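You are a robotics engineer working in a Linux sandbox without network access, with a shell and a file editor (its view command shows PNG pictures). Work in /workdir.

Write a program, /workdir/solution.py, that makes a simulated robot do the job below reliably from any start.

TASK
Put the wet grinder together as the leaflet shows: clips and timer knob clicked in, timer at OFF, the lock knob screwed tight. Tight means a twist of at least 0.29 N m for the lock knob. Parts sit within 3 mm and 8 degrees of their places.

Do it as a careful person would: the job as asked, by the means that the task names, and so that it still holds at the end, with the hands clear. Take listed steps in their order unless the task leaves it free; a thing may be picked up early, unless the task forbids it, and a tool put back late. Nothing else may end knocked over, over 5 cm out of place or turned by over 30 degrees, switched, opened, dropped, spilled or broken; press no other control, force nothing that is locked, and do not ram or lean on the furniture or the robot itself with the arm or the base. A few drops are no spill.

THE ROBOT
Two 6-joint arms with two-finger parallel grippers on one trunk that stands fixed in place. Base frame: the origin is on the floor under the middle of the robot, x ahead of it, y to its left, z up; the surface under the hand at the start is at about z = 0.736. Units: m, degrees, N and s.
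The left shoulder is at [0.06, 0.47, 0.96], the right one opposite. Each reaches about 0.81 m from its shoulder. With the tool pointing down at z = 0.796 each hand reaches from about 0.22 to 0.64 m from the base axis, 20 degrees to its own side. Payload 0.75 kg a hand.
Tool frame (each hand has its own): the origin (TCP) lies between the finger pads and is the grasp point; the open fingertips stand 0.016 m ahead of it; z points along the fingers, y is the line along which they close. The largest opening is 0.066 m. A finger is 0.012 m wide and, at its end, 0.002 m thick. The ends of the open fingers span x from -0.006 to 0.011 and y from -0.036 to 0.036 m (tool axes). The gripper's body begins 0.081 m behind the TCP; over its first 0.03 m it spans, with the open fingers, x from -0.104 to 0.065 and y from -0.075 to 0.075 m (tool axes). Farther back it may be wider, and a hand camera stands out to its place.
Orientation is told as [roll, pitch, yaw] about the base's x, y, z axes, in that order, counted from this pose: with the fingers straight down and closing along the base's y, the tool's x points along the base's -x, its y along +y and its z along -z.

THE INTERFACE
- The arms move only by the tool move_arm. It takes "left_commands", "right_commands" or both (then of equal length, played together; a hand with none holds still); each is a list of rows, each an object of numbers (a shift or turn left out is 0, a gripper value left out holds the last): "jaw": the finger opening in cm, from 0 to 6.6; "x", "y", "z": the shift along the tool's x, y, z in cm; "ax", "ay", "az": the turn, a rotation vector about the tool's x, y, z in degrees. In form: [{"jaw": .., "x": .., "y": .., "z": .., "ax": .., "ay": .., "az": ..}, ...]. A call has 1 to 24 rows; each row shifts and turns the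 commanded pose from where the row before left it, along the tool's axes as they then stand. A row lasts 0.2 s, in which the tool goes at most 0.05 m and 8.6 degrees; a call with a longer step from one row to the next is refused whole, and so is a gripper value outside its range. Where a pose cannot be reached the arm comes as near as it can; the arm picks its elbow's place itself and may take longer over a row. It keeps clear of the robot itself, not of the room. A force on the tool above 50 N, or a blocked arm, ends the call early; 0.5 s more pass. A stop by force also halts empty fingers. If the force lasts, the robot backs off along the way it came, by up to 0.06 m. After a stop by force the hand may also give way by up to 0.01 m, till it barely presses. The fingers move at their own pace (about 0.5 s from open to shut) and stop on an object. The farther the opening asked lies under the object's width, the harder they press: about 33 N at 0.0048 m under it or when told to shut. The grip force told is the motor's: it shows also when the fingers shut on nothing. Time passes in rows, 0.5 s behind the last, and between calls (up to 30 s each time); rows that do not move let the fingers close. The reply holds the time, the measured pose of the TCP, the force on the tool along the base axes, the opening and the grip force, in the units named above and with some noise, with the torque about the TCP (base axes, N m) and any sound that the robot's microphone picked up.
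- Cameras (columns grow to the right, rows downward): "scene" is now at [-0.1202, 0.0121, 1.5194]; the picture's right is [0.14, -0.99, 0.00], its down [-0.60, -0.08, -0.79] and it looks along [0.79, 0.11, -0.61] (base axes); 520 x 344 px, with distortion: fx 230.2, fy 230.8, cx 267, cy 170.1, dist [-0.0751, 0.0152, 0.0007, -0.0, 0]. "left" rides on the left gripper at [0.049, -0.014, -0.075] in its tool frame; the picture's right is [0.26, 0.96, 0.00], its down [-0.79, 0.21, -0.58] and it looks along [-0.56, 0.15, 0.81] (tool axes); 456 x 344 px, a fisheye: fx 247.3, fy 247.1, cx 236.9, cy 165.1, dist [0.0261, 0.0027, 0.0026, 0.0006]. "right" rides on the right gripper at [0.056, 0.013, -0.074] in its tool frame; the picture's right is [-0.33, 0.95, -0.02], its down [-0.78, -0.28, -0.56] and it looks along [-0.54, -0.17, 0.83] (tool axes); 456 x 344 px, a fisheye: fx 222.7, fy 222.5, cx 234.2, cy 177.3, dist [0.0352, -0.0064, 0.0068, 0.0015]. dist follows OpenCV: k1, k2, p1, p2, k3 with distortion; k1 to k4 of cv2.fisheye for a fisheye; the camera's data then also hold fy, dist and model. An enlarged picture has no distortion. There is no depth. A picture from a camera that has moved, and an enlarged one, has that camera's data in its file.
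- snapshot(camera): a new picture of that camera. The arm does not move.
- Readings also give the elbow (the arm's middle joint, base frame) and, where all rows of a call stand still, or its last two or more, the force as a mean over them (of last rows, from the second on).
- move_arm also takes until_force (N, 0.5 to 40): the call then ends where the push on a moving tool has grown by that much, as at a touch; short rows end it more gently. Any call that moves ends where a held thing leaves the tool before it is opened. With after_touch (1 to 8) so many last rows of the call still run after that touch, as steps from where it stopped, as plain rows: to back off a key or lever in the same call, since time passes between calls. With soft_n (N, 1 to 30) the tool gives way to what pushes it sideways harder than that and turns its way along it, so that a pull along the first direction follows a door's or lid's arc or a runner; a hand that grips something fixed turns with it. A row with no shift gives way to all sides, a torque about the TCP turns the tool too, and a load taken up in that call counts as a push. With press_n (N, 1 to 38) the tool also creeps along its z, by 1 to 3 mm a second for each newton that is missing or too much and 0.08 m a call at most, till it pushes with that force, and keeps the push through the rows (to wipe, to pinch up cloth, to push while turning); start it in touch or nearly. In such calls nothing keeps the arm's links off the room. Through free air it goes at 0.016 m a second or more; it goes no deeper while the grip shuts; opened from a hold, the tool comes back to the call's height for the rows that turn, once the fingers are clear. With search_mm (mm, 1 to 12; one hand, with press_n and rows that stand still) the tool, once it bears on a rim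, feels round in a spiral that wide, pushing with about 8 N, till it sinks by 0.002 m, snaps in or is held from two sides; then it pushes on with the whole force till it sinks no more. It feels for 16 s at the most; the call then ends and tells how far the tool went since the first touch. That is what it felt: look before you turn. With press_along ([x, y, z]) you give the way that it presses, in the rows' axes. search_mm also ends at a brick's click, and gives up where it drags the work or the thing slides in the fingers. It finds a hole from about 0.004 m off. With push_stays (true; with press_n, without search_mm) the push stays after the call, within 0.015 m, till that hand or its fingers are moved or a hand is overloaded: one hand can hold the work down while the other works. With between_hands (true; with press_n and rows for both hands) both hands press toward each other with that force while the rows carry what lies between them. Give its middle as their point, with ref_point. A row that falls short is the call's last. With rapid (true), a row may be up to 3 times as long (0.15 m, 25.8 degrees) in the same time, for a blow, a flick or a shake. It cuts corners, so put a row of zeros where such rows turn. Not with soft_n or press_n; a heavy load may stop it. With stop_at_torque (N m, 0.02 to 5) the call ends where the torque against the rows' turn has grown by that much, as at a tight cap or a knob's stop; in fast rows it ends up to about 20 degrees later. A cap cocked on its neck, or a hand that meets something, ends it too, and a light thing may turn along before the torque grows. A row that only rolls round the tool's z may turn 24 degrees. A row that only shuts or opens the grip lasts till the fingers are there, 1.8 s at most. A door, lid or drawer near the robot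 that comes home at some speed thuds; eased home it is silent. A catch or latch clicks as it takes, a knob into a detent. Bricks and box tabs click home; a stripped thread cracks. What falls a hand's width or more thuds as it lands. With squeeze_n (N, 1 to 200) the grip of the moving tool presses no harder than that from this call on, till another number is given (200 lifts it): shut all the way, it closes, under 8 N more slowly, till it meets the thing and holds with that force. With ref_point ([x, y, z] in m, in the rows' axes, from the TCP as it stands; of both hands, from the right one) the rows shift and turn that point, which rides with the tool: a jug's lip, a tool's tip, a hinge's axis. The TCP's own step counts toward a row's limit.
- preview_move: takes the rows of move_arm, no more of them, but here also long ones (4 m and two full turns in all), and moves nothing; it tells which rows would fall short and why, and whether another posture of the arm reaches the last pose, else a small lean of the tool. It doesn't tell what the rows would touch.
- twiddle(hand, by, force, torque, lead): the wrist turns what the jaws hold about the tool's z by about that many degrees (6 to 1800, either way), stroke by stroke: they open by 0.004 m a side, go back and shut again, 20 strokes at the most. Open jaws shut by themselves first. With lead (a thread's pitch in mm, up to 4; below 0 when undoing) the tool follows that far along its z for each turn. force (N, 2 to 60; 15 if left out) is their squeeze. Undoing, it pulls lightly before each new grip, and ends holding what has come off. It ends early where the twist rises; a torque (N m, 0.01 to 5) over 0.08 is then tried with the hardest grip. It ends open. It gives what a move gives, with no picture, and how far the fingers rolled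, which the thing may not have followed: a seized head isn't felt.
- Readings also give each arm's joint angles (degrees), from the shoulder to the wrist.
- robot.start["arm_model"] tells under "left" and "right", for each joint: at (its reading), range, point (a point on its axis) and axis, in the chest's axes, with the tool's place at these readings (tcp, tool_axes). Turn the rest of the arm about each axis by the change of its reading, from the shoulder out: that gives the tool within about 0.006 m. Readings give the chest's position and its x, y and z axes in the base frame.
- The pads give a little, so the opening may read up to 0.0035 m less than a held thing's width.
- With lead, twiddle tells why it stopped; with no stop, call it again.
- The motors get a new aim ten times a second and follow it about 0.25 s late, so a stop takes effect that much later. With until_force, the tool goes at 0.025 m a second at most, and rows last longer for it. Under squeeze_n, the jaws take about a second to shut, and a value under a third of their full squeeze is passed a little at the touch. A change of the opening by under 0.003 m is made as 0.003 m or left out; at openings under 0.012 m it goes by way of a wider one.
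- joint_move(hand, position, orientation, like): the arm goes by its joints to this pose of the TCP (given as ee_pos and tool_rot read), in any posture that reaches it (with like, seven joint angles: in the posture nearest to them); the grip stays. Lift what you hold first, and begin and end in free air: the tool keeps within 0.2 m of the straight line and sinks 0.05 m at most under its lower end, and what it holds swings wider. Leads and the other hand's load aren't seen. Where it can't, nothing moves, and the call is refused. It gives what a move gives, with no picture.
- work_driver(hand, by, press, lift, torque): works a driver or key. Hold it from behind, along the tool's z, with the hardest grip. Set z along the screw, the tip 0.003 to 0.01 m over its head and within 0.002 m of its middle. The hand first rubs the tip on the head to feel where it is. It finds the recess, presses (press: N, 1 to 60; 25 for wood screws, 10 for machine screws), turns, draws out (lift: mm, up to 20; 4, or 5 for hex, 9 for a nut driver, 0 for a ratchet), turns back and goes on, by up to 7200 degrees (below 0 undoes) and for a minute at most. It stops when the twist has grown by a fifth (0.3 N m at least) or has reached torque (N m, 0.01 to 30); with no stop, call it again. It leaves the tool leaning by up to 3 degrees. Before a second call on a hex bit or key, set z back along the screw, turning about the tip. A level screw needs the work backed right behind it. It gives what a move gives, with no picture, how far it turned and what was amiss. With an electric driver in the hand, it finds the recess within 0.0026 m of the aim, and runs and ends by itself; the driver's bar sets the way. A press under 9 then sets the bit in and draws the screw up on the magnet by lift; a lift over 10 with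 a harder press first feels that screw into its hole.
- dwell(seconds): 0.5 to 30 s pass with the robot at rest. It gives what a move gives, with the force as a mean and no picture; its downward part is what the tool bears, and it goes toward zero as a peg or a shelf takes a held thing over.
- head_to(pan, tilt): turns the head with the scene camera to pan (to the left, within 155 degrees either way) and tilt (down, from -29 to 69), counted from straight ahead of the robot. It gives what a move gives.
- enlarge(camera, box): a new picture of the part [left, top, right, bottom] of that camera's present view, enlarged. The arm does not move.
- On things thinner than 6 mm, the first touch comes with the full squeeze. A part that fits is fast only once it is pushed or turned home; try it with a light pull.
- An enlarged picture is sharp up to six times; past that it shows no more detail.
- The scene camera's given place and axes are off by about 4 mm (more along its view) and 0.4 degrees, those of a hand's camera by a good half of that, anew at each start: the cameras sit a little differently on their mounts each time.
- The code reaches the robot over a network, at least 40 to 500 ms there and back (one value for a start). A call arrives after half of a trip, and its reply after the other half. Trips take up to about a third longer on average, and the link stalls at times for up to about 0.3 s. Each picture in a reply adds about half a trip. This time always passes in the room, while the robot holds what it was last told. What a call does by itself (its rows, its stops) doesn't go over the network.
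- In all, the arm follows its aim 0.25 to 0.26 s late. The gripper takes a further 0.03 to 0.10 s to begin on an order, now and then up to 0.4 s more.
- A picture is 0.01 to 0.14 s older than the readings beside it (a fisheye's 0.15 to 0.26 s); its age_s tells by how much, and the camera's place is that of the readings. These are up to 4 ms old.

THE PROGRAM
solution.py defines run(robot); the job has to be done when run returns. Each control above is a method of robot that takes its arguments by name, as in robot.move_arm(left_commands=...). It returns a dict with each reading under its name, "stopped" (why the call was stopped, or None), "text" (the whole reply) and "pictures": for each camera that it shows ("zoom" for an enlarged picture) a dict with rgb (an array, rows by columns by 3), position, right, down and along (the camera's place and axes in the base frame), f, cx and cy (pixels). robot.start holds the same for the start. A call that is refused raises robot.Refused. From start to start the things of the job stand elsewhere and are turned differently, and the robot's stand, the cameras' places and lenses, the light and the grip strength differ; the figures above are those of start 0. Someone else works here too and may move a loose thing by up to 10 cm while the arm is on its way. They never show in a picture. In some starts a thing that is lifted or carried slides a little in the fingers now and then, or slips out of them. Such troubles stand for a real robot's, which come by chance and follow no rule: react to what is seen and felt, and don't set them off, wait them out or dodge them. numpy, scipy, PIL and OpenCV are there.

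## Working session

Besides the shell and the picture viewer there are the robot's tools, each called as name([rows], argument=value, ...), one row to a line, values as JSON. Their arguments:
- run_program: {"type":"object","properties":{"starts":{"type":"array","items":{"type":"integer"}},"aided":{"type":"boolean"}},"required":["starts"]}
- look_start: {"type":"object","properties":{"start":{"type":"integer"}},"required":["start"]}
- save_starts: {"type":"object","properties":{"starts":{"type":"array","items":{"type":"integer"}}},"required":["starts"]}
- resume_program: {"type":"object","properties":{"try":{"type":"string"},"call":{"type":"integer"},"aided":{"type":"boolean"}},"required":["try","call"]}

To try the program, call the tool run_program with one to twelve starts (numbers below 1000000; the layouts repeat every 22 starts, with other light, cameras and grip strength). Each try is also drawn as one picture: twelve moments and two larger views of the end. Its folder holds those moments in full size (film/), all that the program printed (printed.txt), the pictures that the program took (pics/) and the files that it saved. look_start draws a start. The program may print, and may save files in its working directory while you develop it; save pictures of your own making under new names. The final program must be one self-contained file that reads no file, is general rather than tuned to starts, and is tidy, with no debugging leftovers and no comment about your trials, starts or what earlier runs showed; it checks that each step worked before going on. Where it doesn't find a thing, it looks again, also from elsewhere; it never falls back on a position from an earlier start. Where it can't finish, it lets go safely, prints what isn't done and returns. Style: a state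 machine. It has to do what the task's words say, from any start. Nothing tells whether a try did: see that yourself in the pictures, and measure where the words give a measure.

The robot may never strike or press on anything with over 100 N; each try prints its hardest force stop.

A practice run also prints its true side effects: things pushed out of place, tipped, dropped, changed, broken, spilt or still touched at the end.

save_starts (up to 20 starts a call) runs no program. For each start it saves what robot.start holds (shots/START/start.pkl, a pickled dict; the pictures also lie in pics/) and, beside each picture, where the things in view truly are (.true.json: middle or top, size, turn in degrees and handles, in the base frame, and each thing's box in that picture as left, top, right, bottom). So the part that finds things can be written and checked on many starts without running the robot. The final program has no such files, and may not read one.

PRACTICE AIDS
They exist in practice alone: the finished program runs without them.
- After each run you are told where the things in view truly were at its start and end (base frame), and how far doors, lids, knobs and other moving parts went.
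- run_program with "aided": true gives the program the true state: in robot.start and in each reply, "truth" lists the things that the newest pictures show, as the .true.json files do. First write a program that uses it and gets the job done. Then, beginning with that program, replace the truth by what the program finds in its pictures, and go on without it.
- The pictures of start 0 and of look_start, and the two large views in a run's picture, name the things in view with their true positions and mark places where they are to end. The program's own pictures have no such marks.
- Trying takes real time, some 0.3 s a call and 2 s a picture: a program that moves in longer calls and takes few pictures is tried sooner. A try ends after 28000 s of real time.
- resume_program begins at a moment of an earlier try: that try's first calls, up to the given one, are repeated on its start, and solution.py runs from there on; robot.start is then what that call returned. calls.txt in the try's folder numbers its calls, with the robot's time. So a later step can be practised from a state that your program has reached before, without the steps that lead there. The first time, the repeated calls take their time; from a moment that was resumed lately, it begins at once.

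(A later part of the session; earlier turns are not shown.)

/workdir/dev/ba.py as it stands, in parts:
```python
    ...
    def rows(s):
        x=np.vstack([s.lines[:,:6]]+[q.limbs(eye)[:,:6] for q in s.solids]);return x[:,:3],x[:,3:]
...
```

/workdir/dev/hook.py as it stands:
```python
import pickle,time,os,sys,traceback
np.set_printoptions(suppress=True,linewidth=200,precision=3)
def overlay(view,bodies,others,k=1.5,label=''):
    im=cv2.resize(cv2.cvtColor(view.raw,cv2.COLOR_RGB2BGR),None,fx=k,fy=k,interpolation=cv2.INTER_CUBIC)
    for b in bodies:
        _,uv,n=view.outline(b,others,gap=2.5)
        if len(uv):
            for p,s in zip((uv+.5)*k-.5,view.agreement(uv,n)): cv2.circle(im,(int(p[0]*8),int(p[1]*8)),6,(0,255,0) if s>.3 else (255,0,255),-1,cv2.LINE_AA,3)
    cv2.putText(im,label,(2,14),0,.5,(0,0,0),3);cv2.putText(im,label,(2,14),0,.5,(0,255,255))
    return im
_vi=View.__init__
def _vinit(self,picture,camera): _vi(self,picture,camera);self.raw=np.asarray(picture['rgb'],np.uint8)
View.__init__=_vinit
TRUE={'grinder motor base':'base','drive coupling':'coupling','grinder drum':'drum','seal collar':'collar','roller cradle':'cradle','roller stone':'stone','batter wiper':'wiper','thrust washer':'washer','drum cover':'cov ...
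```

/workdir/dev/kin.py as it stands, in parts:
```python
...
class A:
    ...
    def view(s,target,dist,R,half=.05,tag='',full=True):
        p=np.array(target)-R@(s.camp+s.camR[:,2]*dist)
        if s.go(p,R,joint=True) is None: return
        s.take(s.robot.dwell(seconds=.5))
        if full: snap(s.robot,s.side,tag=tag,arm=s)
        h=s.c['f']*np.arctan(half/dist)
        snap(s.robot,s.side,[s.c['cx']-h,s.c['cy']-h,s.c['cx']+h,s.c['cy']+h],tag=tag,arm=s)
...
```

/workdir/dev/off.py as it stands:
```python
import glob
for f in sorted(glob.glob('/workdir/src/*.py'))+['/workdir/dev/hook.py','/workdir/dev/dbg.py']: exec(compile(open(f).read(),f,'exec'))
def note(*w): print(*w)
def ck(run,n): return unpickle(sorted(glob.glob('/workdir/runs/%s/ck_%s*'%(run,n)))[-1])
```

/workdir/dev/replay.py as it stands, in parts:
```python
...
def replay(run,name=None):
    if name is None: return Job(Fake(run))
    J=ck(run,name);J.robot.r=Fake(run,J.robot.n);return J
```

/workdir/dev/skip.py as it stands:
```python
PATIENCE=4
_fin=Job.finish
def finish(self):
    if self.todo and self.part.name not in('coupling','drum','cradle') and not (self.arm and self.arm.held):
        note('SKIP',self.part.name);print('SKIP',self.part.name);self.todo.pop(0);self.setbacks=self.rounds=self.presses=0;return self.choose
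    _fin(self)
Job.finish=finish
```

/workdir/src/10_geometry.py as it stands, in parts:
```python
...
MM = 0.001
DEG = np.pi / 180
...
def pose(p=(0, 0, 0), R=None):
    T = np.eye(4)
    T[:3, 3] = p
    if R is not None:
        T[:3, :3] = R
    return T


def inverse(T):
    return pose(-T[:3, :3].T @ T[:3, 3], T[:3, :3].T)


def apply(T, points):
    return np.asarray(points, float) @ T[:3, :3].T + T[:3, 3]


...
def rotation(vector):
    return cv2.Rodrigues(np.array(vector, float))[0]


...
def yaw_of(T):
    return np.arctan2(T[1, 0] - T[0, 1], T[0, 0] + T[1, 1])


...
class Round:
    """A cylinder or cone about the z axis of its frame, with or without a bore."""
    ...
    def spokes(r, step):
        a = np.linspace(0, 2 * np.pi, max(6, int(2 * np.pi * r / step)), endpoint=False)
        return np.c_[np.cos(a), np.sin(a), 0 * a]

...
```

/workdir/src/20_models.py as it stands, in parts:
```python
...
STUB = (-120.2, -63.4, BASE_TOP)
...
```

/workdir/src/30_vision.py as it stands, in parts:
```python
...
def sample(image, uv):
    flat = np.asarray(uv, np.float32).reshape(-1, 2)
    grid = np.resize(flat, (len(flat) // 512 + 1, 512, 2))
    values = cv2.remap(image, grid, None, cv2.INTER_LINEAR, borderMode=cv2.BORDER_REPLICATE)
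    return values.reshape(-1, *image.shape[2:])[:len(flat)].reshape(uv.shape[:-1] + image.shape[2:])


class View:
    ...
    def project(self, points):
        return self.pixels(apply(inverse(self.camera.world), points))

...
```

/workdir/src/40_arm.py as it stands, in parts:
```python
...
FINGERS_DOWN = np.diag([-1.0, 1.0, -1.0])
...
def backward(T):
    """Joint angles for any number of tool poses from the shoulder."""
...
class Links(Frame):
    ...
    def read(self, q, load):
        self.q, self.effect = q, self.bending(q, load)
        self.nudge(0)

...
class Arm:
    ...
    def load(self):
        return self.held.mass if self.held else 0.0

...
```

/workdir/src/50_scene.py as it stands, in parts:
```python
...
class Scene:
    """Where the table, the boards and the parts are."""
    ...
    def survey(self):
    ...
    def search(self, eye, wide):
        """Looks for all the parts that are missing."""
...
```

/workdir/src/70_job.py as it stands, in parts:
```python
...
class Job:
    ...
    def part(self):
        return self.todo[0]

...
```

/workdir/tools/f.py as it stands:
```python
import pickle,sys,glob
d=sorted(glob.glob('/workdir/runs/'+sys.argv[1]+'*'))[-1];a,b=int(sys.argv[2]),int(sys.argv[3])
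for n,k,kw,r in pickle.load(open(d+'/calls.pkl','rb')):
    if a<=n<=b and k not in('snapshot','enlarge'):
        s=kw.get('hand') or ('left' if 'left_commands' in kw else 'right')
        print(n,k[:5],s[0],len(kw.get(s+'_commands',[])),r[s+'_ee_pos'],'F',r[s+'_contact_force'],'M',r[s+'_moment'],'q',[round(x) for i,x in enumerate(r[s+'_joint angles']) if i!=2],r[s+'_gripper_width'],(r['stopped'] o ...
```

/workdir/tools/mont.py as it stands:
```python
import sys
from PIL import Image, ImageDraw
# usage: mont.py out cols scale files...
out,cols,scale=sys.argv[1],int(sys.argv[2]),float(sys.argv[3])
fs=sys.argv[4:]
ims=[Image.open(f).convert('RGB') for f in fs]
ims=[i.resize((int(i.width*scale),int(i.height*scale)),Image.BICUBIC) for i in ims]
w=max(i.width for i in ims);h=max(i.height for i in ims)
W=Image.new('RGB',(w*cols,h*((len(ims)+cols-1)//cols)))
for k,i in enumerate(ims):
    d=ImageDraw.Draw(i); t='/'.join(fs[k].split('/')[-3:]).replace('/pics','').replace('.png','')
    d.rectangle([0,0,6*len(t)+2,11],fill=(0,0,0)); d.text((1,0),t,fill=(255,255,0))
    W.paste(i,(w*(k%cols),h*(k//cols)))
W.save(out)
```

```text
truly, at the end (base frame, m): grinder motor base middle [0.442, -0.015, 0.842], turned 86.0 degrees; drive coupling middle [0.421, -0.013, 0.822], turned 4.0 degrees; grinder drum middle [0.402, 0.167, 1.045], turned 46.0 degrees; seal collar middle [0.416, -0.269, 0.751], turned 128.0 degrees; roller cradle middle [0.681, -0.268, 0.777], turned -81.0 degrees; roller stone middle [0.569, -0.224, 0.774], turned 89.0 degrees; batter wiper middle [0.676, -0.412, 0.767], turned 173.0 degrees; roller stone middle [0.555, -0.31, 0.773], turned 82.0 degrees; batter wiper middle [0.481, -0.332, 0.767], turned 49.0 degrees; pressure sleeve middle [0.529, 0.416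, 0.756], turned -174.0 degrees; thrust washer middle [0.389, -0.3, 0.751], turned -71.0 degrees; drum cover middle [0.629, 0.338, 0.759], turned -143.0 degrees; axle clip middle [0.485, -0.211, 0.758], turned 34.0 degrees; axle clip middle [0.454, -0.224, 0.751], turned 52.0 degrees; lock knob middle [0.401, -0.381, 0.76], turned 76.0 degrees; timer knob middle [0.447, -0.352, 0.758], turned -13.0 degrees
the base has moved
the left arm was stopped: stopped in row 23 (left hand): the force on the tool passed its limit at 50 N (the readings are from after the stop); the commanded pose is now the measured one
the left arm was stopped: stopped in row 9 (left hand): the force on the tool passed its limit at 50 N (the readings are from after the stop); the commanded pose is now the measured one
the left arm was stopped: stopped in row 7 (left hand): the force on the tool passed its limit at 50 N (the readings are from after the stop); the commanded pose is now the measured one
the left arm was stopped: stopped in row 4 (left hand): the force on the tool passed its limit at 50 N (the readings are from after the stop); the commanded pose is now the measured one
the left arm was stopped: stopped in row 6 (left hand): the force on the tool passed its limit at 50 N (the readings are from after the stop); the commanded pose is now the measured one
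the left arm was stopped: stopped in row 6 (left hand): the force on the tool passed its limit at 50 N (the readings are from after the stop); the commanded pose is now the measured one
the left arm was stopped: stopped in row 7 (left hand): the force on the tool passed its limit at 50 N (the readings are from after the stop); the commanded pose is now the measured one
Not put on: drum, collar, cradle, stone, stone, clip, clip, wiper, wiper, sleeve, washer, lock knob, cover, timer knob
left: ['drum']

start 8: the program ran to its end; ended at 447 s after 234 calls; force stops 7, the hardest at 50 N; side effects: wg stone1 is still touched; picture: runs/040_start8/film.png
truly, at the start (base frame, m): grinder motor base middle [0.497, 0.112, 0.855], turned -98.0 degrees; drive coupling middle [0.358, -0.126, 0.761], turned 24.0 degrees; grinder drum middle [0.321, 0.399, 0.8], turned -99.0 degrees; seal collar middle [0.336, -0.192, 0.76], turned -81.0 degrees; roller cradle middle [0.645, -0.142, 0.788], turned -169.0 degrees; roller stone middle [0.516, -0.098, 0.783], turned 95.0 degrees; batter wiper middle [0.595, -0.259, 0.777], turned -146.0 degrees; roller stone middle [0.526, -0.195, 0.783], turned -85.0 degrees; batter wiper middle [0.518, -0.266, 0.777], turned -89.0 degrees; pressure sleeve middle [0.507, 0.493, 0.765], turned 1.0 degrees; thrust washer middle [0.346, -0.24, 0.76], turned 54.0 degrees; drum cover middle [0.624, 0.417, 0.768], turned 46.0 degrees; axle clip middle [0.441, -0.11, 0.767], turned 23.0 degrees; axle clip middle [0.435, -0.148, 0.76], turned 124.0 degrees; lock knob middle [0.372, -0.323, 0.77], turned -164.0 degrees; timer knob middle [0.42, -0.249, 0.768], turned 15.0 degrees
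truly, at the end (base frame, m): grinder motor base middle [0.413, 0.051, 0.855], turned -98.0 degrees; grinder drum middle [0.434, 0.048, 0.884], turned -120.0 degrees; roller cradle middle [0.434, 0.048, 0.893], turned -129.0 degrees; roller stone middle [0.514, -0.133, 0.784], turned 95.0 degrees; batter wiper middle [0.592, -0.296, 0.777], turned -146.0 degrees; roller stone middle [0.421, -0.012, 0.947], turned -122.0 degrees; batter wiper middle [0.516, -0.302, 0.777], turned -88.0 degrees; pressure sleeve middle [0.507, 0.493, 0.765], turned 1.0 degrees; thrust washer middle [0.344, -0.277, 0.76], turned 54.0 degrees; drum cover middle [0.624, 0.417, 0.768], turned 46.0 degrees; axle clip middle [0.438, -0.147, 0.767], turned 23.0 degrees; axle clip middle [0.432, -0.183, 0.76], turned 123.0 degrees; lock knob middle [0.37, -0.359, 0.77], turned -164.0 degrees; timer knob middle [0.417, -0.285, 0.768], turned 15.0 degrees; parts board middle [0.52, -0.228, 0.753], turned -85.0 degrees; parts board middle [0.493, 0.403, 0.751], turned -85.0 degrees
the coupling is not where it was
the collar is not where it was
the right arm does not reach that far
the collar cannot be set down as it lies in the hand
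the collar cannot be set down as it lies in the hand
the cradle is not where it was
the stone is not where it was
the right arm was stopped: stopped in row 5 (right hand): the force on the tool passed its limit at 50 N (the readings are from after the stop); the commanded pose is now the measured one
the right arm was stopped: stopped in row 6 (right hand): the force on the tool passed its limit at 50 N (the readings are from after the stop); the commanded pose is now the measured one
the right arm was stopped: stopped in row 4 (right hand): the force on the tool passed its limit at 50 N (the readings are from after the stop); the commanded pose is now the measured one
the right arm was stopped: stopped in row 5 (right hand): the force on the tool passed its limit at 50 N (the readings are from after the stop); the commanded pose is now the measured one
the right arm was stopped: stopped in row 4 (right hand): the force on the tool passed its limit at 50 N (the readings are from after the stop); the commanded pose is now the measured one
the right arm was stopped: stopped in row 5 (right hand): the force on the tool passed its limit at 50 N (the readings are from after the stop); the commanded pose is now the measured one
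the right arm was stopped: stopped in row 5 (right hand): the force on the tool passed its limit at 50 N (the readings are from after the stop); the commanded pose is now the measured one
Not put on: stone, stone, clip, clip, wiper, wiper, sleeve, washer, lock knob, cover, timer knob
left: ['stone']

start 9: the program ran to its end; ended at 305 s after 210 calls; force stops 0; side effects: none; picture: runs/040_start9/film.png
truly, at the start (base frame, m): grinder motor base middle [0.464, -0.025, 0.851], turned -105.0 degrees; drive coupling middle [0.319, -0.24, 0.756], turned 156.0 degrees; grinder drum middle [0.374, 0.299, 0.795], turned -61.0 degrees; seal collar middle [0.306, -0.312, 0.755], turned 138.0 degrees; roller cradle middle [0.594, -0.287, 0.783], turned 132.0 degrees; roller stone middle [0.469, -0.258, 0.778], turned 94.0 degrees; batter wiper middle [0.614, -0.399, 0.772], turned 120.0 degrees; roller stone middle [0.475, -0.333, 0.779], turned 80.0 degrees; batter wiper middle [0.425, -0.375, 0.772], turned 2.0 degrees; thrust washer middle [0.301, -0.396, 0.755], turned -64.0 degrees; drum cover middle [0.64, 0.259, 0.763], turned -22.0 degrees; axle clip middle [0.368, -0.277, 0.762], turned 25.0 degrees; axle clip middle [0.404, -0.306, 0.762], turned 40.0 degrees; lock knob middle [0.331, -0.439, 0.765], turned 145.0 degrees; timer knob middle [0.365, -0.399, 0.763], turned -122.0 degrees; parts board middle [0.474, -0.347, 0.747], turned -86.0 degrees
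truly, at the end (base frame, m): grinder motor base middle [0.39, -0.019, 0.851], turned -106.0 degrees; grinder drum middle [0.411, -0.024, 0.881], turned -56.0 degrees; seal collar middle [0.306, -0.312, 0.755], turned 138.0 degrees; roller cradle middle [0.594, -0.287, 0.783], turned 132.0 degrees; roller stone middle [0.469, -0.258, 0.778], turned 94.0 degrees; batter wiper middle [0.614, -0.399, 0.772], turned 120.0 degrees; roller stone middle [0.475, -0.333, 0.779], turned 80.0 degrees; batter wiper middle [0.425, -0.375, 0.772], turned 2.0 degrees; pressure sleeve middle [0.509, 0.346, 0.76], turned -59.0 degrees; thrust washer middle [0.301, -0.396, 0.755], turned -64.0 degrees; drum cover middle [0.64, 0.259, 0.763], turned -22.0 degrees; axle clip middle [0.368, -0.277, 0.762], turned 25.0 degrees; axle clip middle [0.404, -0.306, 0.762], turned 40.0 degrees; lock knob middle [0.331, -0.439, 0.765], turned 145.0 degrees; timer knob middle [0.365, -0.399, 0.763], turned -122.0 degrees; parts board middle [0.474, -0.347, 0.747], turned -86.0 degrees
the drum does not go into its place
the left arm was stopped: stopped in row 14 (left hand): the held thing left the tool; the commanded pose is now the measured one
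the drum has slipped out of the fingers
the fingers did not get hold of the drum
the right arm was stopped: out of reach
Not put on: drum, collar, cradle, stone, stone, clip, clip, wiper, wiper, sleeve, washer, lock knob, cover, timer knob
left: ['drum']

start 10: the program ran to its end; ended at 358 s after 179 calls; force stops 8, the hardest at 50 N; side effects: wg stone1 is still touched; picture: runs/040_start10/film.png
truly, at the start (base frame, m): grinder motor base middle [0.532, -0.067, 0.852], turned -90.0 degrees; drive coupling middle [0.289, -0.261, 0.758], turned -79.0 degrees; grinder drum middle [0.417, 0.165, 0.796], turned -160.0 degrees; seal collar middle [0.399, -0.34, 0.757], turned -58.0 degrees; roller cradle middle [0.587, -0.307, 0.784], turned -89.0 degrees; roller stone middle [0.476, -0.287, 0.78], turned 92.0 degrees; batter wiper middle [0.575, -0.447, 0.773], turned -107.0 degrees; roller stone middle [0.48, -0.366, 0.78], turned 87.0 degrees; batter wiper middle [0.453, -0.462, 0.773], turned -15.0 degrees; pressure sleeve middle [0.542, 0.3, 0.761], turned -18.0 degrees; thrust washer middle [0.336, -0.428, 0.756], turned 48.0 degrees; drum cover middle [0.742, 0.2, 0.764], turned 23.0 degrees; axle clip middle [0.419, -0.266, 0.757], turned 96.0 degrees; axle clip middle [0.312, -0.387, 0.757], turned 136.0 degrees; lock knob middle [0.28, -0.474, 0.756], turned 120.0 degrees; timer knob middle [0.382, -0.433, 0.764], turned 40.0 degrees
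truly, at the end (base frame, m): grinder motor base middle [0.358, -0.053, 0.852], turned -92.0 degrees; grinder drum middle [0.38, -0.054, 0.882], turned -154.0 degrees; roller cradle middle [0.38, -0.054, 0.891], turned -91.0 degrees; roller stone middle [0.379, -0.099, 0.879], turned 89.0 degrees; batter wiper middle [0.574, -0.447, 0.773], turned -107.0 degrees; roller stone middle [0.391, -0.027, 0.972], turned 90.0 degrees; batter wiper middle [0.453, -0.462, 0.773], turned -15.0 degrees; pressure sleeve middle [0.542, 0.3, 0.761], turned -18.0 degrees; thrust washer middle [0.335, -0.428, 0.756], turned 48.0 degrees; drum cover middle [0.742, 0.2, 0.764], turned 23.0 degrees; axle clip middle [0.419, -0.266, 0.757], turned 96.0 degrees; axle clip middle [0.311, -0.387, 0.757], turned 138.0 degrees; lock knob middle [0.28, -0.474, 0.756], turned 120.0 degrees; timer knob middle [0.382, -0.433, 0.764], turned 40.0 degrees; parts board middle [0.534, 0.211, 0.746], turned -92.0 degrees; parts board middle [0.48, -0.389, 0.749], turned -88.0 degrees
the right arm was stopped: stopped in row 4 (right hand): the force on the tool passed its limit at 50 N (the readings are from after the stop); the commanded pose is now the measured one
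the right arm was stopped: stopped in row 7 (right hand): the force on the tool passed its limit at 50 N (the readings are from after the stop); the commanded pose is now the measured one
the right arm was stopped: stopped in row 5 (right hand): the force on the tool passed its limit at 50 N (the readings are from after the stop); the commanded pose is now the measured one
the right arm was stopped: stopped in row 5 (right hand): the force on the tool passed its limit at 50 N (the readings are from after the stop); the commanded pose is now the measured one
the right arm was stopped: stopped in row 5 (right hand): the force on the tool passed its limit at 50 N (the readings are from after the stop); the commanded pose is now the measured one
the right arm was stopped: stopped in row 4 (right hand): the force on the tool passed its limit at 50 N (the readings are from after the stop); the commanded pose is now the measured one
the right arm was stopped: stopped in row 4 (right hand): the force on the tool passed its limit at 50 N (the readings are from after the stop); the commanded pose is now the measured one
the right arm was stopped: stopped in row 5 (right hand): the force on the tool passed its limit at 50 N (the readings are from after the stop); the commanded pose is now the measured one
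Not put on: stone, clip, clip, wiper, wiper, sleeve, washer, lock knob, cover, timer knob
left: ['stone']

start 11: the program ran to its end; ended at 854 s after 475 calls; force stops 0; side effects: none; picture: runs/040_start11/film.png
truly, at the start (base frame, m): grinder motor base middle [0.596, -0.011, 0.853], turned -83.0 degrees; drive coupling middle [0.359, -0.193, 0.76], turned 165.0 degrees; grinder drum middle [0.48, 0.319, 0.799], turned -44.0 degrees; seal collar middle [0.349, -0.269, 0.759], turned 68.0 degrees; roller cradle middle [0.651, -0.256, 0.786], turned -149.0 degrees; roller stone middle [0.52, -0.213, 0.782], turned 90.0 degrees; batter wiper middle [0.603, -0.367, 0.776], turned -175.0 degrees; roller stone middle [0.519, -0.306, 0.782], turned 90.0 degrees; batter wiper middle [0.516, -0.383, 0.776], turned -80.0 degrees; thrust washer middle [0.374, -0.339, 0.759], turned -29.0 degrees; drum cover middle [0.725, 0.28, 0.767], turned -136.0 degrees; axle clip middle [0.45, -0.187, 0.759], turned 94.0 degrees; axle clip middle [0.416, -0.228, 0.759], turned 102.0 degrees; lock knob middle [0.354, -0.398, 0.768], turned -10.0 degrees; timer knob middle [0.431, -0.374, 0.766], turned 67.0 degrees; parts board middle [0.518, -0.302, 0.752], turned -90.0 degrees
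truly, at the end (base frame, m): grinder motor base middle [0.447, 0.031, 0.853], turned -84.0 degrees; grinder drum middle [0.468, 0.033, 0.882], turned -80.0 degrees; roller cradle middle [0.468, 0.033, 0.89], turned -85.0 degrees; roller stone middle [0.52, -0.213, 0.782], turned 90.0 degrees; batter wiper middle [0.53, 0.039, 0.887], turned -85.0 degrees; roller stone middle [0.473, -0.014, 0.878], turned 96.0 degrees; batter wiper middle [0.407, 0.027, 0.887], turned 95.0 degrees; pressure sleeve middle [0.468, 0.033, 0.931], turned 34.0 degrees; thrust washer middle [0.468, 0.033, 0.945], turned 82.0 degrees; drum cover middle [0.468, 0.032, 0.932], turned -168.0 degrees; axle clip middle [0.328, 0.046, 0.831], turned -6.0 degrees; axle clip middle [0.351, -0.02, 0.831], turned 21.0 degrees; lock knob middle [0.361, -0.399, 0.768], turned -13.0 degrees; timer knob middle [0.363, -0.071, 0.838], turned -36.0 degrees; parts board middle [0.518, -0.302, 0.752], turned -90.0 degrees
the collar is not where it was
the stone does not go into its place
no hold brings the stone to its place
no hold brings the stone to its place
no hold brings the stone to its place
no hold brings the stone to its place
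no hold brings the stone to its place
SKIP stone
no hold brings the clip to its place
no hold brings the clip to its place
no hold brings the clip to its place
no hold brings the clip to its place
no hold brings the clip to its place
SKIP clip
no hold brings the clip to its place
no hold brings the clip to its place
no hold brings the clip to its place
no hold brings the clip to its place
no hold brings the clip to its place
SKIP clip
the wiper does not go into its place
the right arm does not reach that far
the right arm does not reach that far
the right arm does not reach that far
the right arm does not reach that far
the right arm does not reach that far
SKIP lock knob
the timer knob does not go into its place
the timer knob does not go into its place
the timer knob does not go into its place
the timer knob does not go into its place
the timer knob does not go into its place
the right arm was stopped: stopped in row 5 (right hand): the held thing left the tool; the commanded pose is now the measured one
the timer knob has slipped out of the fingers
SKIP timer knob
The grinder is put together.
left: []
```

```bash
cd /workdir
for s in 1 3 5; do echo "# $s"; grep -v "==\|look\|align\|press" runs/040_start$s/log.txt | cut -c1-110 | head -$((s==5?5:24)); done
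```

```text
# 1
54 62s at grip [0.202, 0.897, -0.394]
55 63s width 11.4 11.3
56 64s the right arm was stopped: stopped in row 6 (right hand): the force on the tool 
56 64s force [-14.6, -9.4, -4.2]
59 66s pulled right [-0.032, 0.001, 0.0] [-0.001, -0.0, 0.0] 34.2
60 68s force [-0.2, -30.8, -12.6]
62 70s pulled right [-0.006, 0.006, 0.0] [-0.0, -0.0, -0.0] 38.0
63 71s force [9.2, -24.3, -14.6]
65 73s pulled right [-0.002, 0.002, 0.0] [-0.0, -0.0, 0.0] 38.0
66 74s force [6.9, -28.3, -13.8]
68 76s pulled right [-0.003, 0.003, 0.0] [-0.0, 0.0, 0.0] 38.0
69 77s force [8.4, -27.3, -13.3]
71 78s pulled right [-0.002, 0.002, 0.0] [0.0, 0.0, -0.0] 38.0
72 80s force [11.8, -23.3, -14.8]
74 81s pulled right [-0.003, 0.003, 0.0] [0.0, -0.0, 0.0] 38.0
75 83s force [8.3, -27.1, -12.7]
77 84s pulled right [-0.003, 0.003, 0.0] [-0.0, -0.0, -0.0] 38.0
88 102s at grip [1.0, 0.2, -1.2]
89 103s width 11.4 11.3
90 104s force [11.2, 26.1, -10.7]
92 106s pulled left [-0.003, -0.002, 0.0] [-0.0, -0.0, -0.0] 38.0
93 108s force [2.2, 35.7, -13.8]
95 109s pulled left [-0.003, -0.002, 0.0] [-0.0, -0.0, -0.0] 38.0
96 111s force [2.6, 35.3, -12.7]
# 3
47 83s at grip [1.5, 0.7, -1.5]
48 84s width 10.9 11.0
49 88s force [44.0, -13.1, -11.5]
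51 89s pulled left [-0.029, -0.013, 0.0] [-0.01, 0.001, 0.0] 28.7
52 93s the left arm was stopped: stopped in row 12 (left hand): the arm was blocked; th
52 93s force [-3.5, -0.1, 0.6]
55 96s pulled left [-0.024, -0.024, 0.0] [0.0, 0.0, 0.0] 38.0
56 98s force [21.7, 18.9, -10.1]
58 100s pulled left [-0.002, -0.002, 0.0] [0.0, -0.0, -0.0] 38.0
59 102s force [5.4, 30.7, -12.3]
61 104s pulled left [-0.003, -0.003, 0.0] [-0.0, -0.0, -0.0] 38.0
62 106s force [8.5, 27.9, -10.1]
64 108s pulled left [-0.003, -0.003, 0.0] [-0.0, 0.0, 0.0] 38.0
65 111s force [6.7, 27.0, -13.3]
67 112s pulled left [-0.003, -0.003, 0.0] [-0.0, 0.0, 0.0] 38.0
68 115s force [3.0, 28.1, -14.6]
70 116s pulled left [-0.002, -0.002, 0.0] [-0.0, -0.0, 0.0] 38.0
79 130s at grip [0.842, -0.843, 0.016]
80 132s width 11.2 11.0
81 134s force [5.2, 30.2, -13.5]
83 135s pulled left [-0.002, -0.002, 0.0] [-0.0, 0.0, 0.0] 38.0
84 138s force [10.8, 25.3, -14.9]
86 139s pulled left [-0.003, -0.003, 0.0] [-0.001, -0.0, 0.0] 38.0
87 142s force [8.2, 30.0, -14.5]
# 5
40 67s at grip [0.1, 1.0, -1.0]
41 68s width 0.0 10.8
41 68s TROUBLE the fingers did not get hold of the base
51 85s at grip [-0.668, 0.703, 0.204]
52 86s width 0.0 10.8
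```

```bash
cd /workdir && grep -n "pick drum" -A12 runs/040_start0/log.txt | cut -c1-150 | head -16; python tools/f.py 040_start0 96 116 | cut -c1-200; python tools/f.py 040_start3 48 60| cut -c1-200
```

```text
50:87 144s == pick drum cpu 29
51-91 154s   look 3 base:0.92/24 drum:0.78/440  base[0.1, 4.3, -0.0] drum[-4.1, 5.5, -1.3]
52-93 156s   look 3 base:0.91/13 drum:0.77/373  base[0.2, 4.2, -0.0] drum[-3.9, 5.2, -1.5]
53-96 160s at grip [-0.667, -0.364, -0.23]
54-97 161s width 22.4 24.0
55-99 165s mass -26.5 -5.2
56-99 165s == carry drum cpu 30
57-100 168s TROUBLE the left arm was stopped: stopped in row 10 (left hand): the arm was blocked; the commanded pose is now the measured one
58-100 168s == recover drum cpu 30
59-101 168s   look 2 base:0.81/252  base[-0.8, 4.6, -0.1]
60-101 168s   look 2 base:0.81/252  base[-0.9, 4.6, -0.1]
61-101 168s   look 2 base:0.81/252  base[-0.9, 4.6, -0.1]
62-101 168s == carry drum cpu 31
--
89:121 196s == pick drum cpu 36
90-123 202s   look 3 base:0.86/22 drum:0.72/442  base[-0.2, 5.3, -0.2] drum[-3.4, 6.4, -1.7]
96 move_ l 2 [0.4988, 0.329, 0.7985] F [-11.0, 2.3, 5.2] M [0.13, 0.29, -0.03] q [17, 25, 113, 6, 18, -5] 0.0392 
97 move_ l 1 [0.4992, 0.3291, 0.7985] F [-12.6, 3.4, 3.7] M [0.2, -0.4, 0.01] q [17, 25, 113, 5, 18, -5] 0.0224 
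98 move_ l 10 [0.5031, 0.3291, 0.8317] F [1.1, 1.0, -26.5] M [-0.14, -0.47, 0.03] q [17, 21, 111, 3, 24, -2] 0.0224 
99 move_ l 4 [0.5043, 0.3293, 0.8225] F [-2.6, 1.6, -5.2] M [-0.01, 0.16, 0.02] q [17, 23, 111, 3, 22, -2] 0.0224 
100 move_ l 24 [0.4992, 0.3289, 0.8237] F [2.1, -0.4, -4.6] M [0.04, 0.38, 0.01] q [17, 23, 109, 4, 28, -2] 0.0224 row 10 (left hand): the arm was blocked; the commanded pose
102 joint l 0 [0.4998, 0.3291, 0.8239] F [-10.5, 2.8, -14.0] M [-0.14, -0.34, 0.04] q [17, 23, 109, 3, 28, -2] 0.0224 
103 move_ l 24 [0.5067, 0.3265, 0.8287] F [1.1, -1.5, -5.5] M [0.0, -0.26, -0.05] q [17, 23, 108, 4, 29, -2] 0.0224 row 10 (left hand): the arm was blocked; the commanded pose
105 joint l 0 [0.5083, 0.3267, 0.8298] F [-10.1, 3.2, -13.3] M [-0.17, -0.45, 0.02] q [17, 23, 107, 3, 29, -2] 0.0222 
106 move_ l 24 [0.5128, 0.324, 0.8345] F [2.9, -1.3, -5.0] M [0.08, 0.37, -0.02] q [17, 24, 106, 3, 31, -1] 0.0222 row 9 (left hand): the arm was blocked; the commanded pose 
108 joint l 0 [0.5143, 0.3241, 0.8354] F [-11.5, 3.0, -14.7] M [-0.17, -0.41, 0.05] q [17, 24, 105, 3, 31, -1] 0.0222 
109 move_ l 24 [0.5197, 0.3225, 0.8402] F [2.5, -0.8, -4.2] M [0.0, 0.13, 0.04] q [17, 24, 104, 3, 32, -1] 0.0222 row 9 (left hand): the arm was blocked; the commanded pose 
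111 joint l 0 [0.5214, 0.3224, 0.8418] F [-12.0, 3.9, -14.2] M [-0.21, -0.43, 0.05] q [17, 24, 104, 2, 32, -1] 0.0222 
112 move_ l 13 [0.5018, 0.3294, 0.8121] F [10.5, -4.0, -12.4] M [0.09, 0.42, -0.01] q [17, 24, 112, 5, 21, -4] 0.0222 
113 move_ l 4 [0.5014, 0.328, 0.8029] F [2.8, 0.0, -3.4] M [0.12, 0.44, -0.06] q [17, 25, 113, 5, 19, -4] 0.0222 
114 move_ l 1 [0.502, 0.3276, 0.8029] F [4.3, -2.3, -0.8] M [0.05, -0.12, -0.07] q [17, 25, 113, 6, 18, -5] 0.0312 
115 move_ l 4 [0.5006, 0.3277, 0.8367] F [-1.3, 1.3, -10.0] M [-0.15, -0.35, 0.04] q [17, 20, 112, 3, 24, -2] 0.0312 
48 move_ l 1 [0.5203, 0.0667, 0.8406] F [-4.1, 4.1, 1.1] M [0.09, -0.31, 0.29] q [36, 42, 76, 32, 34, -50] 0.0109 
49 move_ l 11 [0.5096, 0.0683, 0.8411] F [44.0, -13.1, -11.5] M [0.02, 0.72, -0.37] q [37, 39, 81, 30, 30, -46] 0.0112 
50 move_ l 2 [0.51, 0.0682, 0.8407] F [17.0, -13.4, -0.5] M [0.13, 0.53, -0.32] q [37, 39, 81, 30, 30, -46] 0.0109 
52 move_ l 12 [0.51, 0.0682, 0.8406] F [-3.5, -0.1, 0.6] M [0.04, -0.04, -0.07] q [37, 39, 81, 30, 30, -46] 0.0112 row 12 (left hand): the arm was blocked; the commanded pose
53 joint l 0 [0.51, 0.0682, 0.8407] F [4.4, -2.8, -0.2] M [0.04, 0.62, -0.33] q [37, 39, 81, 30, 30, -46] 0.0109 
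54 move_ l 2 [0.51, 0.0682, 0.8407] F [4.2, -3.0, -0.2] M [0.0, 0.48, -0.24] q [37, 39, 81, 30, 30, -46] 0.0109 
56 move_ l 4 [0.5097, 0.0682, 0.8409] F [21.7, 18.9, -10.1] M [-0.01, 0.66, -0.26] q [37, 39, 81, 30, 29, -46] 0.0112 
57 move_ l 3 [0.5099, 0.068, 0.8401] F [12.9, -6.0, 0.4] M [0.14, 0.6, -0.38] q [37, 39, 81, 29, 29, -44] 0.0112 
59 move_ l 4 [0.5094, 0.0683, 0.8407] F [5.4, 30.7, -12.3] M [-0.12, 0.64, -0.03] q [38, 39, 81, 27, 30, -43] 0.0112 
60 move_ l 3 [0.5098, 0.0676, 0.8399] F [14.6, -10.8, 0.4] M [0.29, 0.64, -0.39] q [38, 39, 81, 27, 29, -43] 0.0112 
```

```bash
cd /workdir && ls runs/040_start5/v0[0-4]*.jpg | tr '\n' ' '; grep look runs/040_start5/log.txt | head -12 | cut -c1-150; python tools/mont.py /tmp/m.png 2 0.8 $(ls runs/040_start5/v03[5-9].jpg runs/040_start5/v04[0-3].jpg 2>/dev/null| tail -4)
```

```text
runs/040_start5/v016.jpg runs/040_start5/v018.jpg runs/040_start5/v020.jpg runs/040_start5/v022.jpg runs/040_start5/v026.jpg runs/040_start5/v028.jpg runs/040_start5/v030.jpg runs/040_start5/v032.jpg runs/040_start5/v036.jpg runs/040_start5/v038.jpg runs/040_start5/v045.jpg runs/040_start5/v047.jpg runs/040_start5/v049.jpg 16 23s   look 4 base:0.28/60  base[23.8, -0.4, -3.4]
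18 26s   look 4 base:0.41/88  base[22.4, -1.8, -1.7]
20 29s   look 4 base:0.25/37  base[22.0, -0.6, -0.9]
22 32s   look 8 base:0.28/260 coup:0.77/19 crad:0.38/301  base[21.6, 0.4, -1.9] coup[8.7, -2.9, -3.9]
26 40s   look 12 base:0.00/0 coup:0.87/64 crad:0.56/432  base[20.0, -0.9, -2.6] coup[6.5, -4.0, -4.5]
28 44s   look 14 base:0.69/62 coup:0.93/77 crad:0.45/376  base[18.8, -1.8, -1.9] coup[4.2, -4.3, -3.4]
30 47s   look 11 base:0.63/90 crad:0.43/377  base[16.4, -2.4, -1.4]
32 50s   look 8 base:0.24/296 coup:0.85/15 crad:0.68/423  base[16.4, -2.1, -1.3] coup[1.3, -3.4, -2.5]
36 61s   look 13 base:0.41/365 coup:0.91/54 crad:0.47/352  base[12.4, -3.3, -1.3] coup[1.7, -3.2, -2.3]
38 64s   look 10 base:0.43/486 coup:0.79/41 crad:0.44/157 clip:0.32/33  base[10.6, -1.2, -0.4] coup[1.8, -3.0, -1.9]
45 75s   look 1 base:0.67/254  base[14.2, -1.8, 0.0]
45 75s   look 1 base:0.73/298  base[0.9, -3.2, -0.3]
```

View /tmp/m.png

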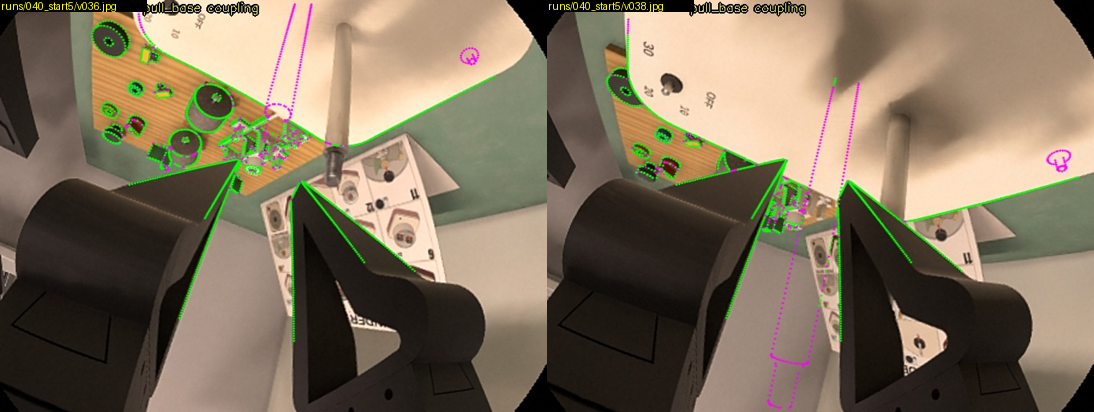

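```bash
cd /workdir && cat > /tmp/t.py <<'EOF'
exec(open('/workdir/dev/replay.py').read())
_t=Scene.trial
class Stop(Exception): pass
ims=[]
def trial(self,part,view,T):
    if part.name!='base': raise Stop
    r=_t(self,part,view,T);W=r[2]
    c=np.array(STUB)*MM
    L=lambda rad:sample(view.rgb,view.project(apply(W,c+rad*MM*Round.spokes(1,.5)))).mean()
    R.append((round(r[0],2),round(yaw_of(W)/DEG),round(float(L(4.5)/L(11)),2)));V[0]=view
    return r
Scene.trial=trial
for s in range(12):
    J=replay('040_start%d'%s);R=[];V=[0]
    try: J.survey()
    except Stop: pass
    print(s,V[0].size,[(float(a),b,c) for a,b,c in sorted(R,reverse=True)[:5]])
    if s in(5,7): cv2.imwrite('/tmp/b%d.png'%s,V[0].raw[...,::-1])
EOF
python /tmp/t.py 2>&1 | tail -13; python tools/mont.py /tmp/m.png 2 0.8 /tmp/b5.png /tmp/b7.png
```

```text
0 [520 347] [(0.84, 1, 0.65), (0.84, 1, 0.56), (0.84, 1, 0.55), (0.84, 1, 0.54), (0.84, 1, 0.5)]
1 [520 347] [(0.84, -169, 0.4), (0.84, -169, 0.39), (0.84, -169, 0.36), (0.84, -169, 0.33), (0.67, 11, 1.0)]
2 [520 347] [(0.85, 14, 0.4), (0.85, 14, 0.37), (0.84, 14, 0.38), (0.84, 14, 0.35), (0.84, 14, 0.35)]
3 [520 347] [(0.84, -5, 0.42), (0.84, -5, 0.36), (0.84, -5, 0.33), (0.84, -5, 0.29), (0.72, -5, 1.04)]
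4 [520 347] [(0.83, 7, 0.39), (0.83, 7, 0.38), (0.83, 7, 0.38), (0.83, 7, 0.35), (0.83, 7, 0.34)]
5 [520 347] [(0.52, -172, 1.09), (0.51, 8, 1.1), (0.5, 97, 1.0), (0.5, 97, 1.0), (0.49, -83, 1.09)]
6 [520 347] [(0.85, -7, 0.44), (0.85, -7, 0.36), (0.85, -7, 0.35), (0.85, -7, 0.35), (0.85, -7, 0.31)]
7 [520 347] [(0.85, 176, 0.57), (0.62, -4, 1.04), (0.61, -5, 1.19), (0.6, -4, 1.07), (0.56, -94, 0.79)]
8 [520 347] [(0.86, -8, 0.28), (0.86, -8, 0.28), (0.86, -8, 0.28), (0.86, -8, 0.27), (0.86, -8, 0.27)]
9 [520 347] [(0.84, -15, 0.33), (0.84, -15, 0.33), (0.84, -15, 0.31), (0.84, -15, 0.31), (0.84, -15, 0.31)]
10 [520 347] [(0.82, 0, 0.43), (0.82, 0, 0.42), (0.82, 0, 0.42), (0.82, 0, 0.38), (0.82, 0, 0.34)]
11 [520 347] [(0.83, 6, 0.31), (0.82, 7, 0.28), (0.82, 6, 0.38), (0.82, 6, 0.37), (0.82, 6, 0.35)]
```

View /tmp/m.png

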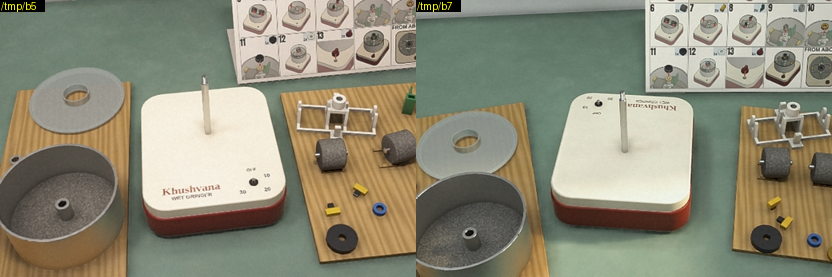

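```bash
cd /workdir && cat > tools/rows.py <<'EOF'
# aim joint angles per row of a call: rows.py RUN CALL
import sys
exec(open('/workdir/dev/off.py').read())
L=pickle.load(open('/workdir/runs/%s/calls.pkl'%sys.argv[1],'rb'));aim={};prev=None
for n,k,kw,r in L:
    if k=='joint_move': aim[kw['hand']]=pose(kw['position'],Rotation.from_euler('xyz',kw['orientation'],degrees=True).as_matrix()@FINGERS_DOWN)
    if k=='move_arm':
        s='left' if 'left_commands' in kw else 'right';sg=1 if s=='left' else -1;root=pose((.06,sg*.47,.96));show=str(n) in sys.argv[2:]
        Q=lambda r:np.array(r[s+'_joint angles'])[[0,1,3,4,5,6]]*[-sg,1,1,-sg,1,-sg]
        if show: print(n,'from',Q(prev),prev[s+'_ee_pos'],prev[s+'_contact_force'])
        m=re.search(r'row (\d+)',r['stopped'] or '')
        for i,w in enumerate(kw[s+'_commands']):
            if s not in aim: break
            aim[s]=aim[s]@pose([w.get(c,0)/100 for c in 'xyz'],rotation(np.radians([w.get('a'+c,0) for c in 'xyz'])))
            if show and (not m or i<=int(m[1])): print('  ',i+1,np.degrees(backward(inverse(root)@aim[s])).round(1),aim[s][:3,3].round(3))
        if show: print(' to',Q(r),r[s+'_ee_pos'],r[s+'_contact_force'],(r['stopped'] or '')[11:60])
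    if 'left_ee_pos' in r: prev=r
EOF
python tools/rows.py 040_start0 103; python tools/rows.py 040_start3 52; grep -n "== pick stone" -A9 runs/040_start6/log.txt | cut -c1-120 | head -10
```

```text
103 from [-17.1  22.9 109.3  -3.2  28.    1.9] [0.4998, 0.3291, 0.8239] [-10.5, 2.8, -14.0]
   1 [-17.1  19.  107.6  -3.5  25.8   1.9] [0.524 0.322 0.868]
   2 [-17.1  17.8 107.1  -3.8  24.1   2.1] [0.534 0.319 0.884]
   3 [-17.1  17.3 107.   -3.6  24.9   2. ] [0.533 0.319 0.888]
   4 [-17.1  16.8 106.8  -3.5  25.7   1.8] [0.532 0.319 0.892]
   5 [-17.1  16.3 106.6  -3.3  26.6   1.7] [0.531 0.32  0.896]
   6 [-17.1  15.8 106.4  -3.1  27.4   1.5] [0.531 0.32  0.9  ]
   7 [-17.1  15.2 106.2  -3.1  28.2   1.4] [0.53  0.32  0.905]
   8 [-17.1  14.7 105.9  -3.   29.1   1.3] [0.53  0.32  0.911]
   9 [-17.1  14.1 105.6  -2.9  29.9   1.2] [0.529 0.32  0.916]
   10 [-17.1  13.5 105.3  -2.8  30.8   1.2] [0.529 0.321 0.921]
   11 [-17.1  13.  104.9  -2.7  31.7   1.1] [0.528 0.321 0.926]
 to [-17.1  23.2 107.7  -3.7  28.8   2.2] [0.5067, 0.3265, 0.8287] [1.1, -1.5, -5.5] row 10 (left hand): the arm was blocked; the comm
52 from [-37.   39.4  81.1 -30.3  29.7  46.5] [0.51, 0.0682, 0.8407] [17.0, -13.4, -0.5]
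   1 [-39.3  37.3  80.5 -30.8  29.8  46.6] [0.498 0.046 0.866]
   2 [-41.7  36.8  80.1 -31.   30.   46.5] [0.482 0.026 0.875]
   3 [-42.   36.8  80.1 -31.   30.   46.5] [0.48  0.023 0.875]
   4 [-42.4  36.8  80.  -31.   30.   46.5] [0.476 0.02  0.875]
   5 [-42.8  36.8  80.  -31.   30.   46.5] [0.473 0.017 0.875]
   6 [-43.2  36.8  80.  -31.   30.   46.5] [0.47  0.014 0.875]
   7 [-43.6  36.7  80.  -31.   30.   46.5] [0.467 0.011 0.876]
   8 [-44.   36.7  80.  -31.   29.9  46.5] [0.464 0.008 0.876]
   9 [-44.5  36.7  80.  -31.   29.9  46.5] [0.46  0.005 0.876]
   10 [-44.9  36.7  80.  -31.   29.9  46.5] [0.457 0.002 0.876]
   11 [-45.2  36.7  79.9 -31.   29.9  46.5] [ 0.455 -0.     0.876]
   12 [-45.4  36.7  79.9 -31.   29.9  46.5] [ 0.453 -0.001  0.876]
 to [-37.1  39.3  81.1 -29.7  29.6  45.8] [0.51, 0.0682, 0.8406] [-3.5, -0.1, 0.6] row 12 (left hand): the arm was blocked; the comm
104:130 259s == pick stone cpu 37
105-132 267s   look 8 base:0.87/57 ston:0.79/358  base[0.5, -1.9, -1.4] ston[1.1, -1.2, -2.8]
106-134 270s at grip [-0.3, -0.8, 1.1]
107-135 272s width 54.3 54.9
108-137 275s mass -16.0 0.0
109-137 275s == carry stone cpu 37
110-138 281s == align stone cpu 38
111-139 281s   look 6 base:0.81/115 crad:0.69/292 ston:0.69/329  base[0.6, -1.7, -1.1] ston[2.3, -2.0, -0.9]
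112-139 281s align [-1.3, 0.4, -46.0, 0.4, 0.1, -0.4] [0.464, 0.091, -0.767, 0.178, 0.257, 0.085]
113-140 283s TROUBLE the right arm was stopped: stopped in row 4 (right hand): the force on the tool passed its limit at
```

```bash
cd /workdir && cat > /tmp/t.py <<'EOF'
exec(open('/workdir/dev/off.py').read())
for d in sorted(glob.glob('/workdir/runs/040_*')):
    L=pickle.load(open(d+'/calls.pkl','rb'));aim={};prev=None;out=[]
    for n,k,kw,r in L:
        if k=='joint_move': aim[kw['hand']]=pose(kw['position'],Rotation.from_euler('xyz',kw['orientation'],degrees=True).as_matrix()@FINGERS_DOWN)
        if k=='move_arm':
            s='left' if 'left_commands' in kw else 'right'
            for i,w in enumerate(kw[s+'_commands']): aim[s]=aim[s]@pose([w.get(c,0)/100 for c in 'xyz'],rotation(np.radians([w.get('a'+c,0) for c in 'xyz'])))
            e=np.linalg.norm(aim[s][:3,3]-r[s+'_ee_pos'])*1e3
            if not r['stopped'] and e>45 and i>6: out.append('%d:%dr/e%.0f/m%.0f/F%.0f'%(n,i+1,e,1e3*np.linalg.norm(np.subtract(r[s+'_ee_pos'],prev[s+'_ee_pos'])),np.linalg.norm(r[s+'_contact_force'])))
        if 'left_ee_pos' in r: prev=r
    print(d[-2:],*out[:8])
EOF
python /tmp/t.py; grep -h mass runs/040*/log.txt | awk '{printf "%s/%s ", $4,$5}'; echo; python tools/rows.py 040_start6 140;  python tools/rows.py 040_start0 98 | tail -4
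```

```text
t0 53:18r/e47/m26/F34 56:24r/e46/m47/F32 98:10r/e48/m33/F27
t1
10 82:24r/e52/m131/F19
11 41:11r/e47/m36/F34 90:11r/e47/m28/F26
t2
t3 49:11r/e54/m11/F47
t4 97:24r/e52/m102/F22 104:11r/e58/m35/F35
t5
t6 90:13r/e54/m42/F34
t7 61:11r/e46/m26/F35 106:24r/e46/m134/F21 111:24r/e56/m83/F44
t8 40:18r/e48/m59/F24 99:13r/e57/m45/F45
t9 50:17r/e48/m49/F34 174:24r/e46/m111/F25 182:15r/e56/m41/F34
-26.5/-5.2 -24.0/-2.6 -16.7/0.5 -16.6/0.4 -23.7/-3.0 -11.2/4.2 -20.9/-1.9 -25.9/-2.4 -13.1/3.2 -12.5/3.5 -23.7/-1.9 -16.0/0.0 -22.1/-4.7 -28.1/0.1 -16.3/0.5 -27.7/-3.6 
140 from [ 50.8  49.4  29.3   2.2  99.3 -29.3] [0.4131, -0.0252, 0.9694] [2.6, 3.2, 0.9]
   1 [ 50.8  44.7  31.2   2.4  97.5 -29.3] [ 0.412 -0.025  1.006]
   2 [ 50.8  43.8  35.    2.4  94.5 -29.3] [ 0.413 -0.024  0.995]
   3 [ 50.8  43.1  38.8   2.7  91.3 -29.2] [ 0.413 -0.023  0.982]
   4 [ 50.8  42.9  41.4   2.8  88.9 -29.2] [ 0.413 -0.022  0.971]
   5 [ 50.8  42.8  42.6   2.8  87.8 -29.2] [ 0.413 -0.022  0.966]
 to [ 50.8  49.3  36.2   2.4  94.5 -29.4] [0.4112, -0.0263, 0.9345] [-17.8, -18.7, -12.5] row 4 (right hand): the force on the tool passed 
   8 [-17.1  17.5 110.3  -4.   22.8   3.2] [0.519 0.323 0.87 ]
   9 [-17.1  17.2 110.2  -3.9  23.3   3.1] [0.519 0.323 0.873]
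   10 [-17.1  16.8 110.1  -3.8  23.7   3. ] [0.519 0.324 0.876]
 to [-17.1  21.3 111.2  -3.   24.2   2.2] [0.5031, 0.3291, 0.8317] [1.1, 1.0, -26.5] 
```

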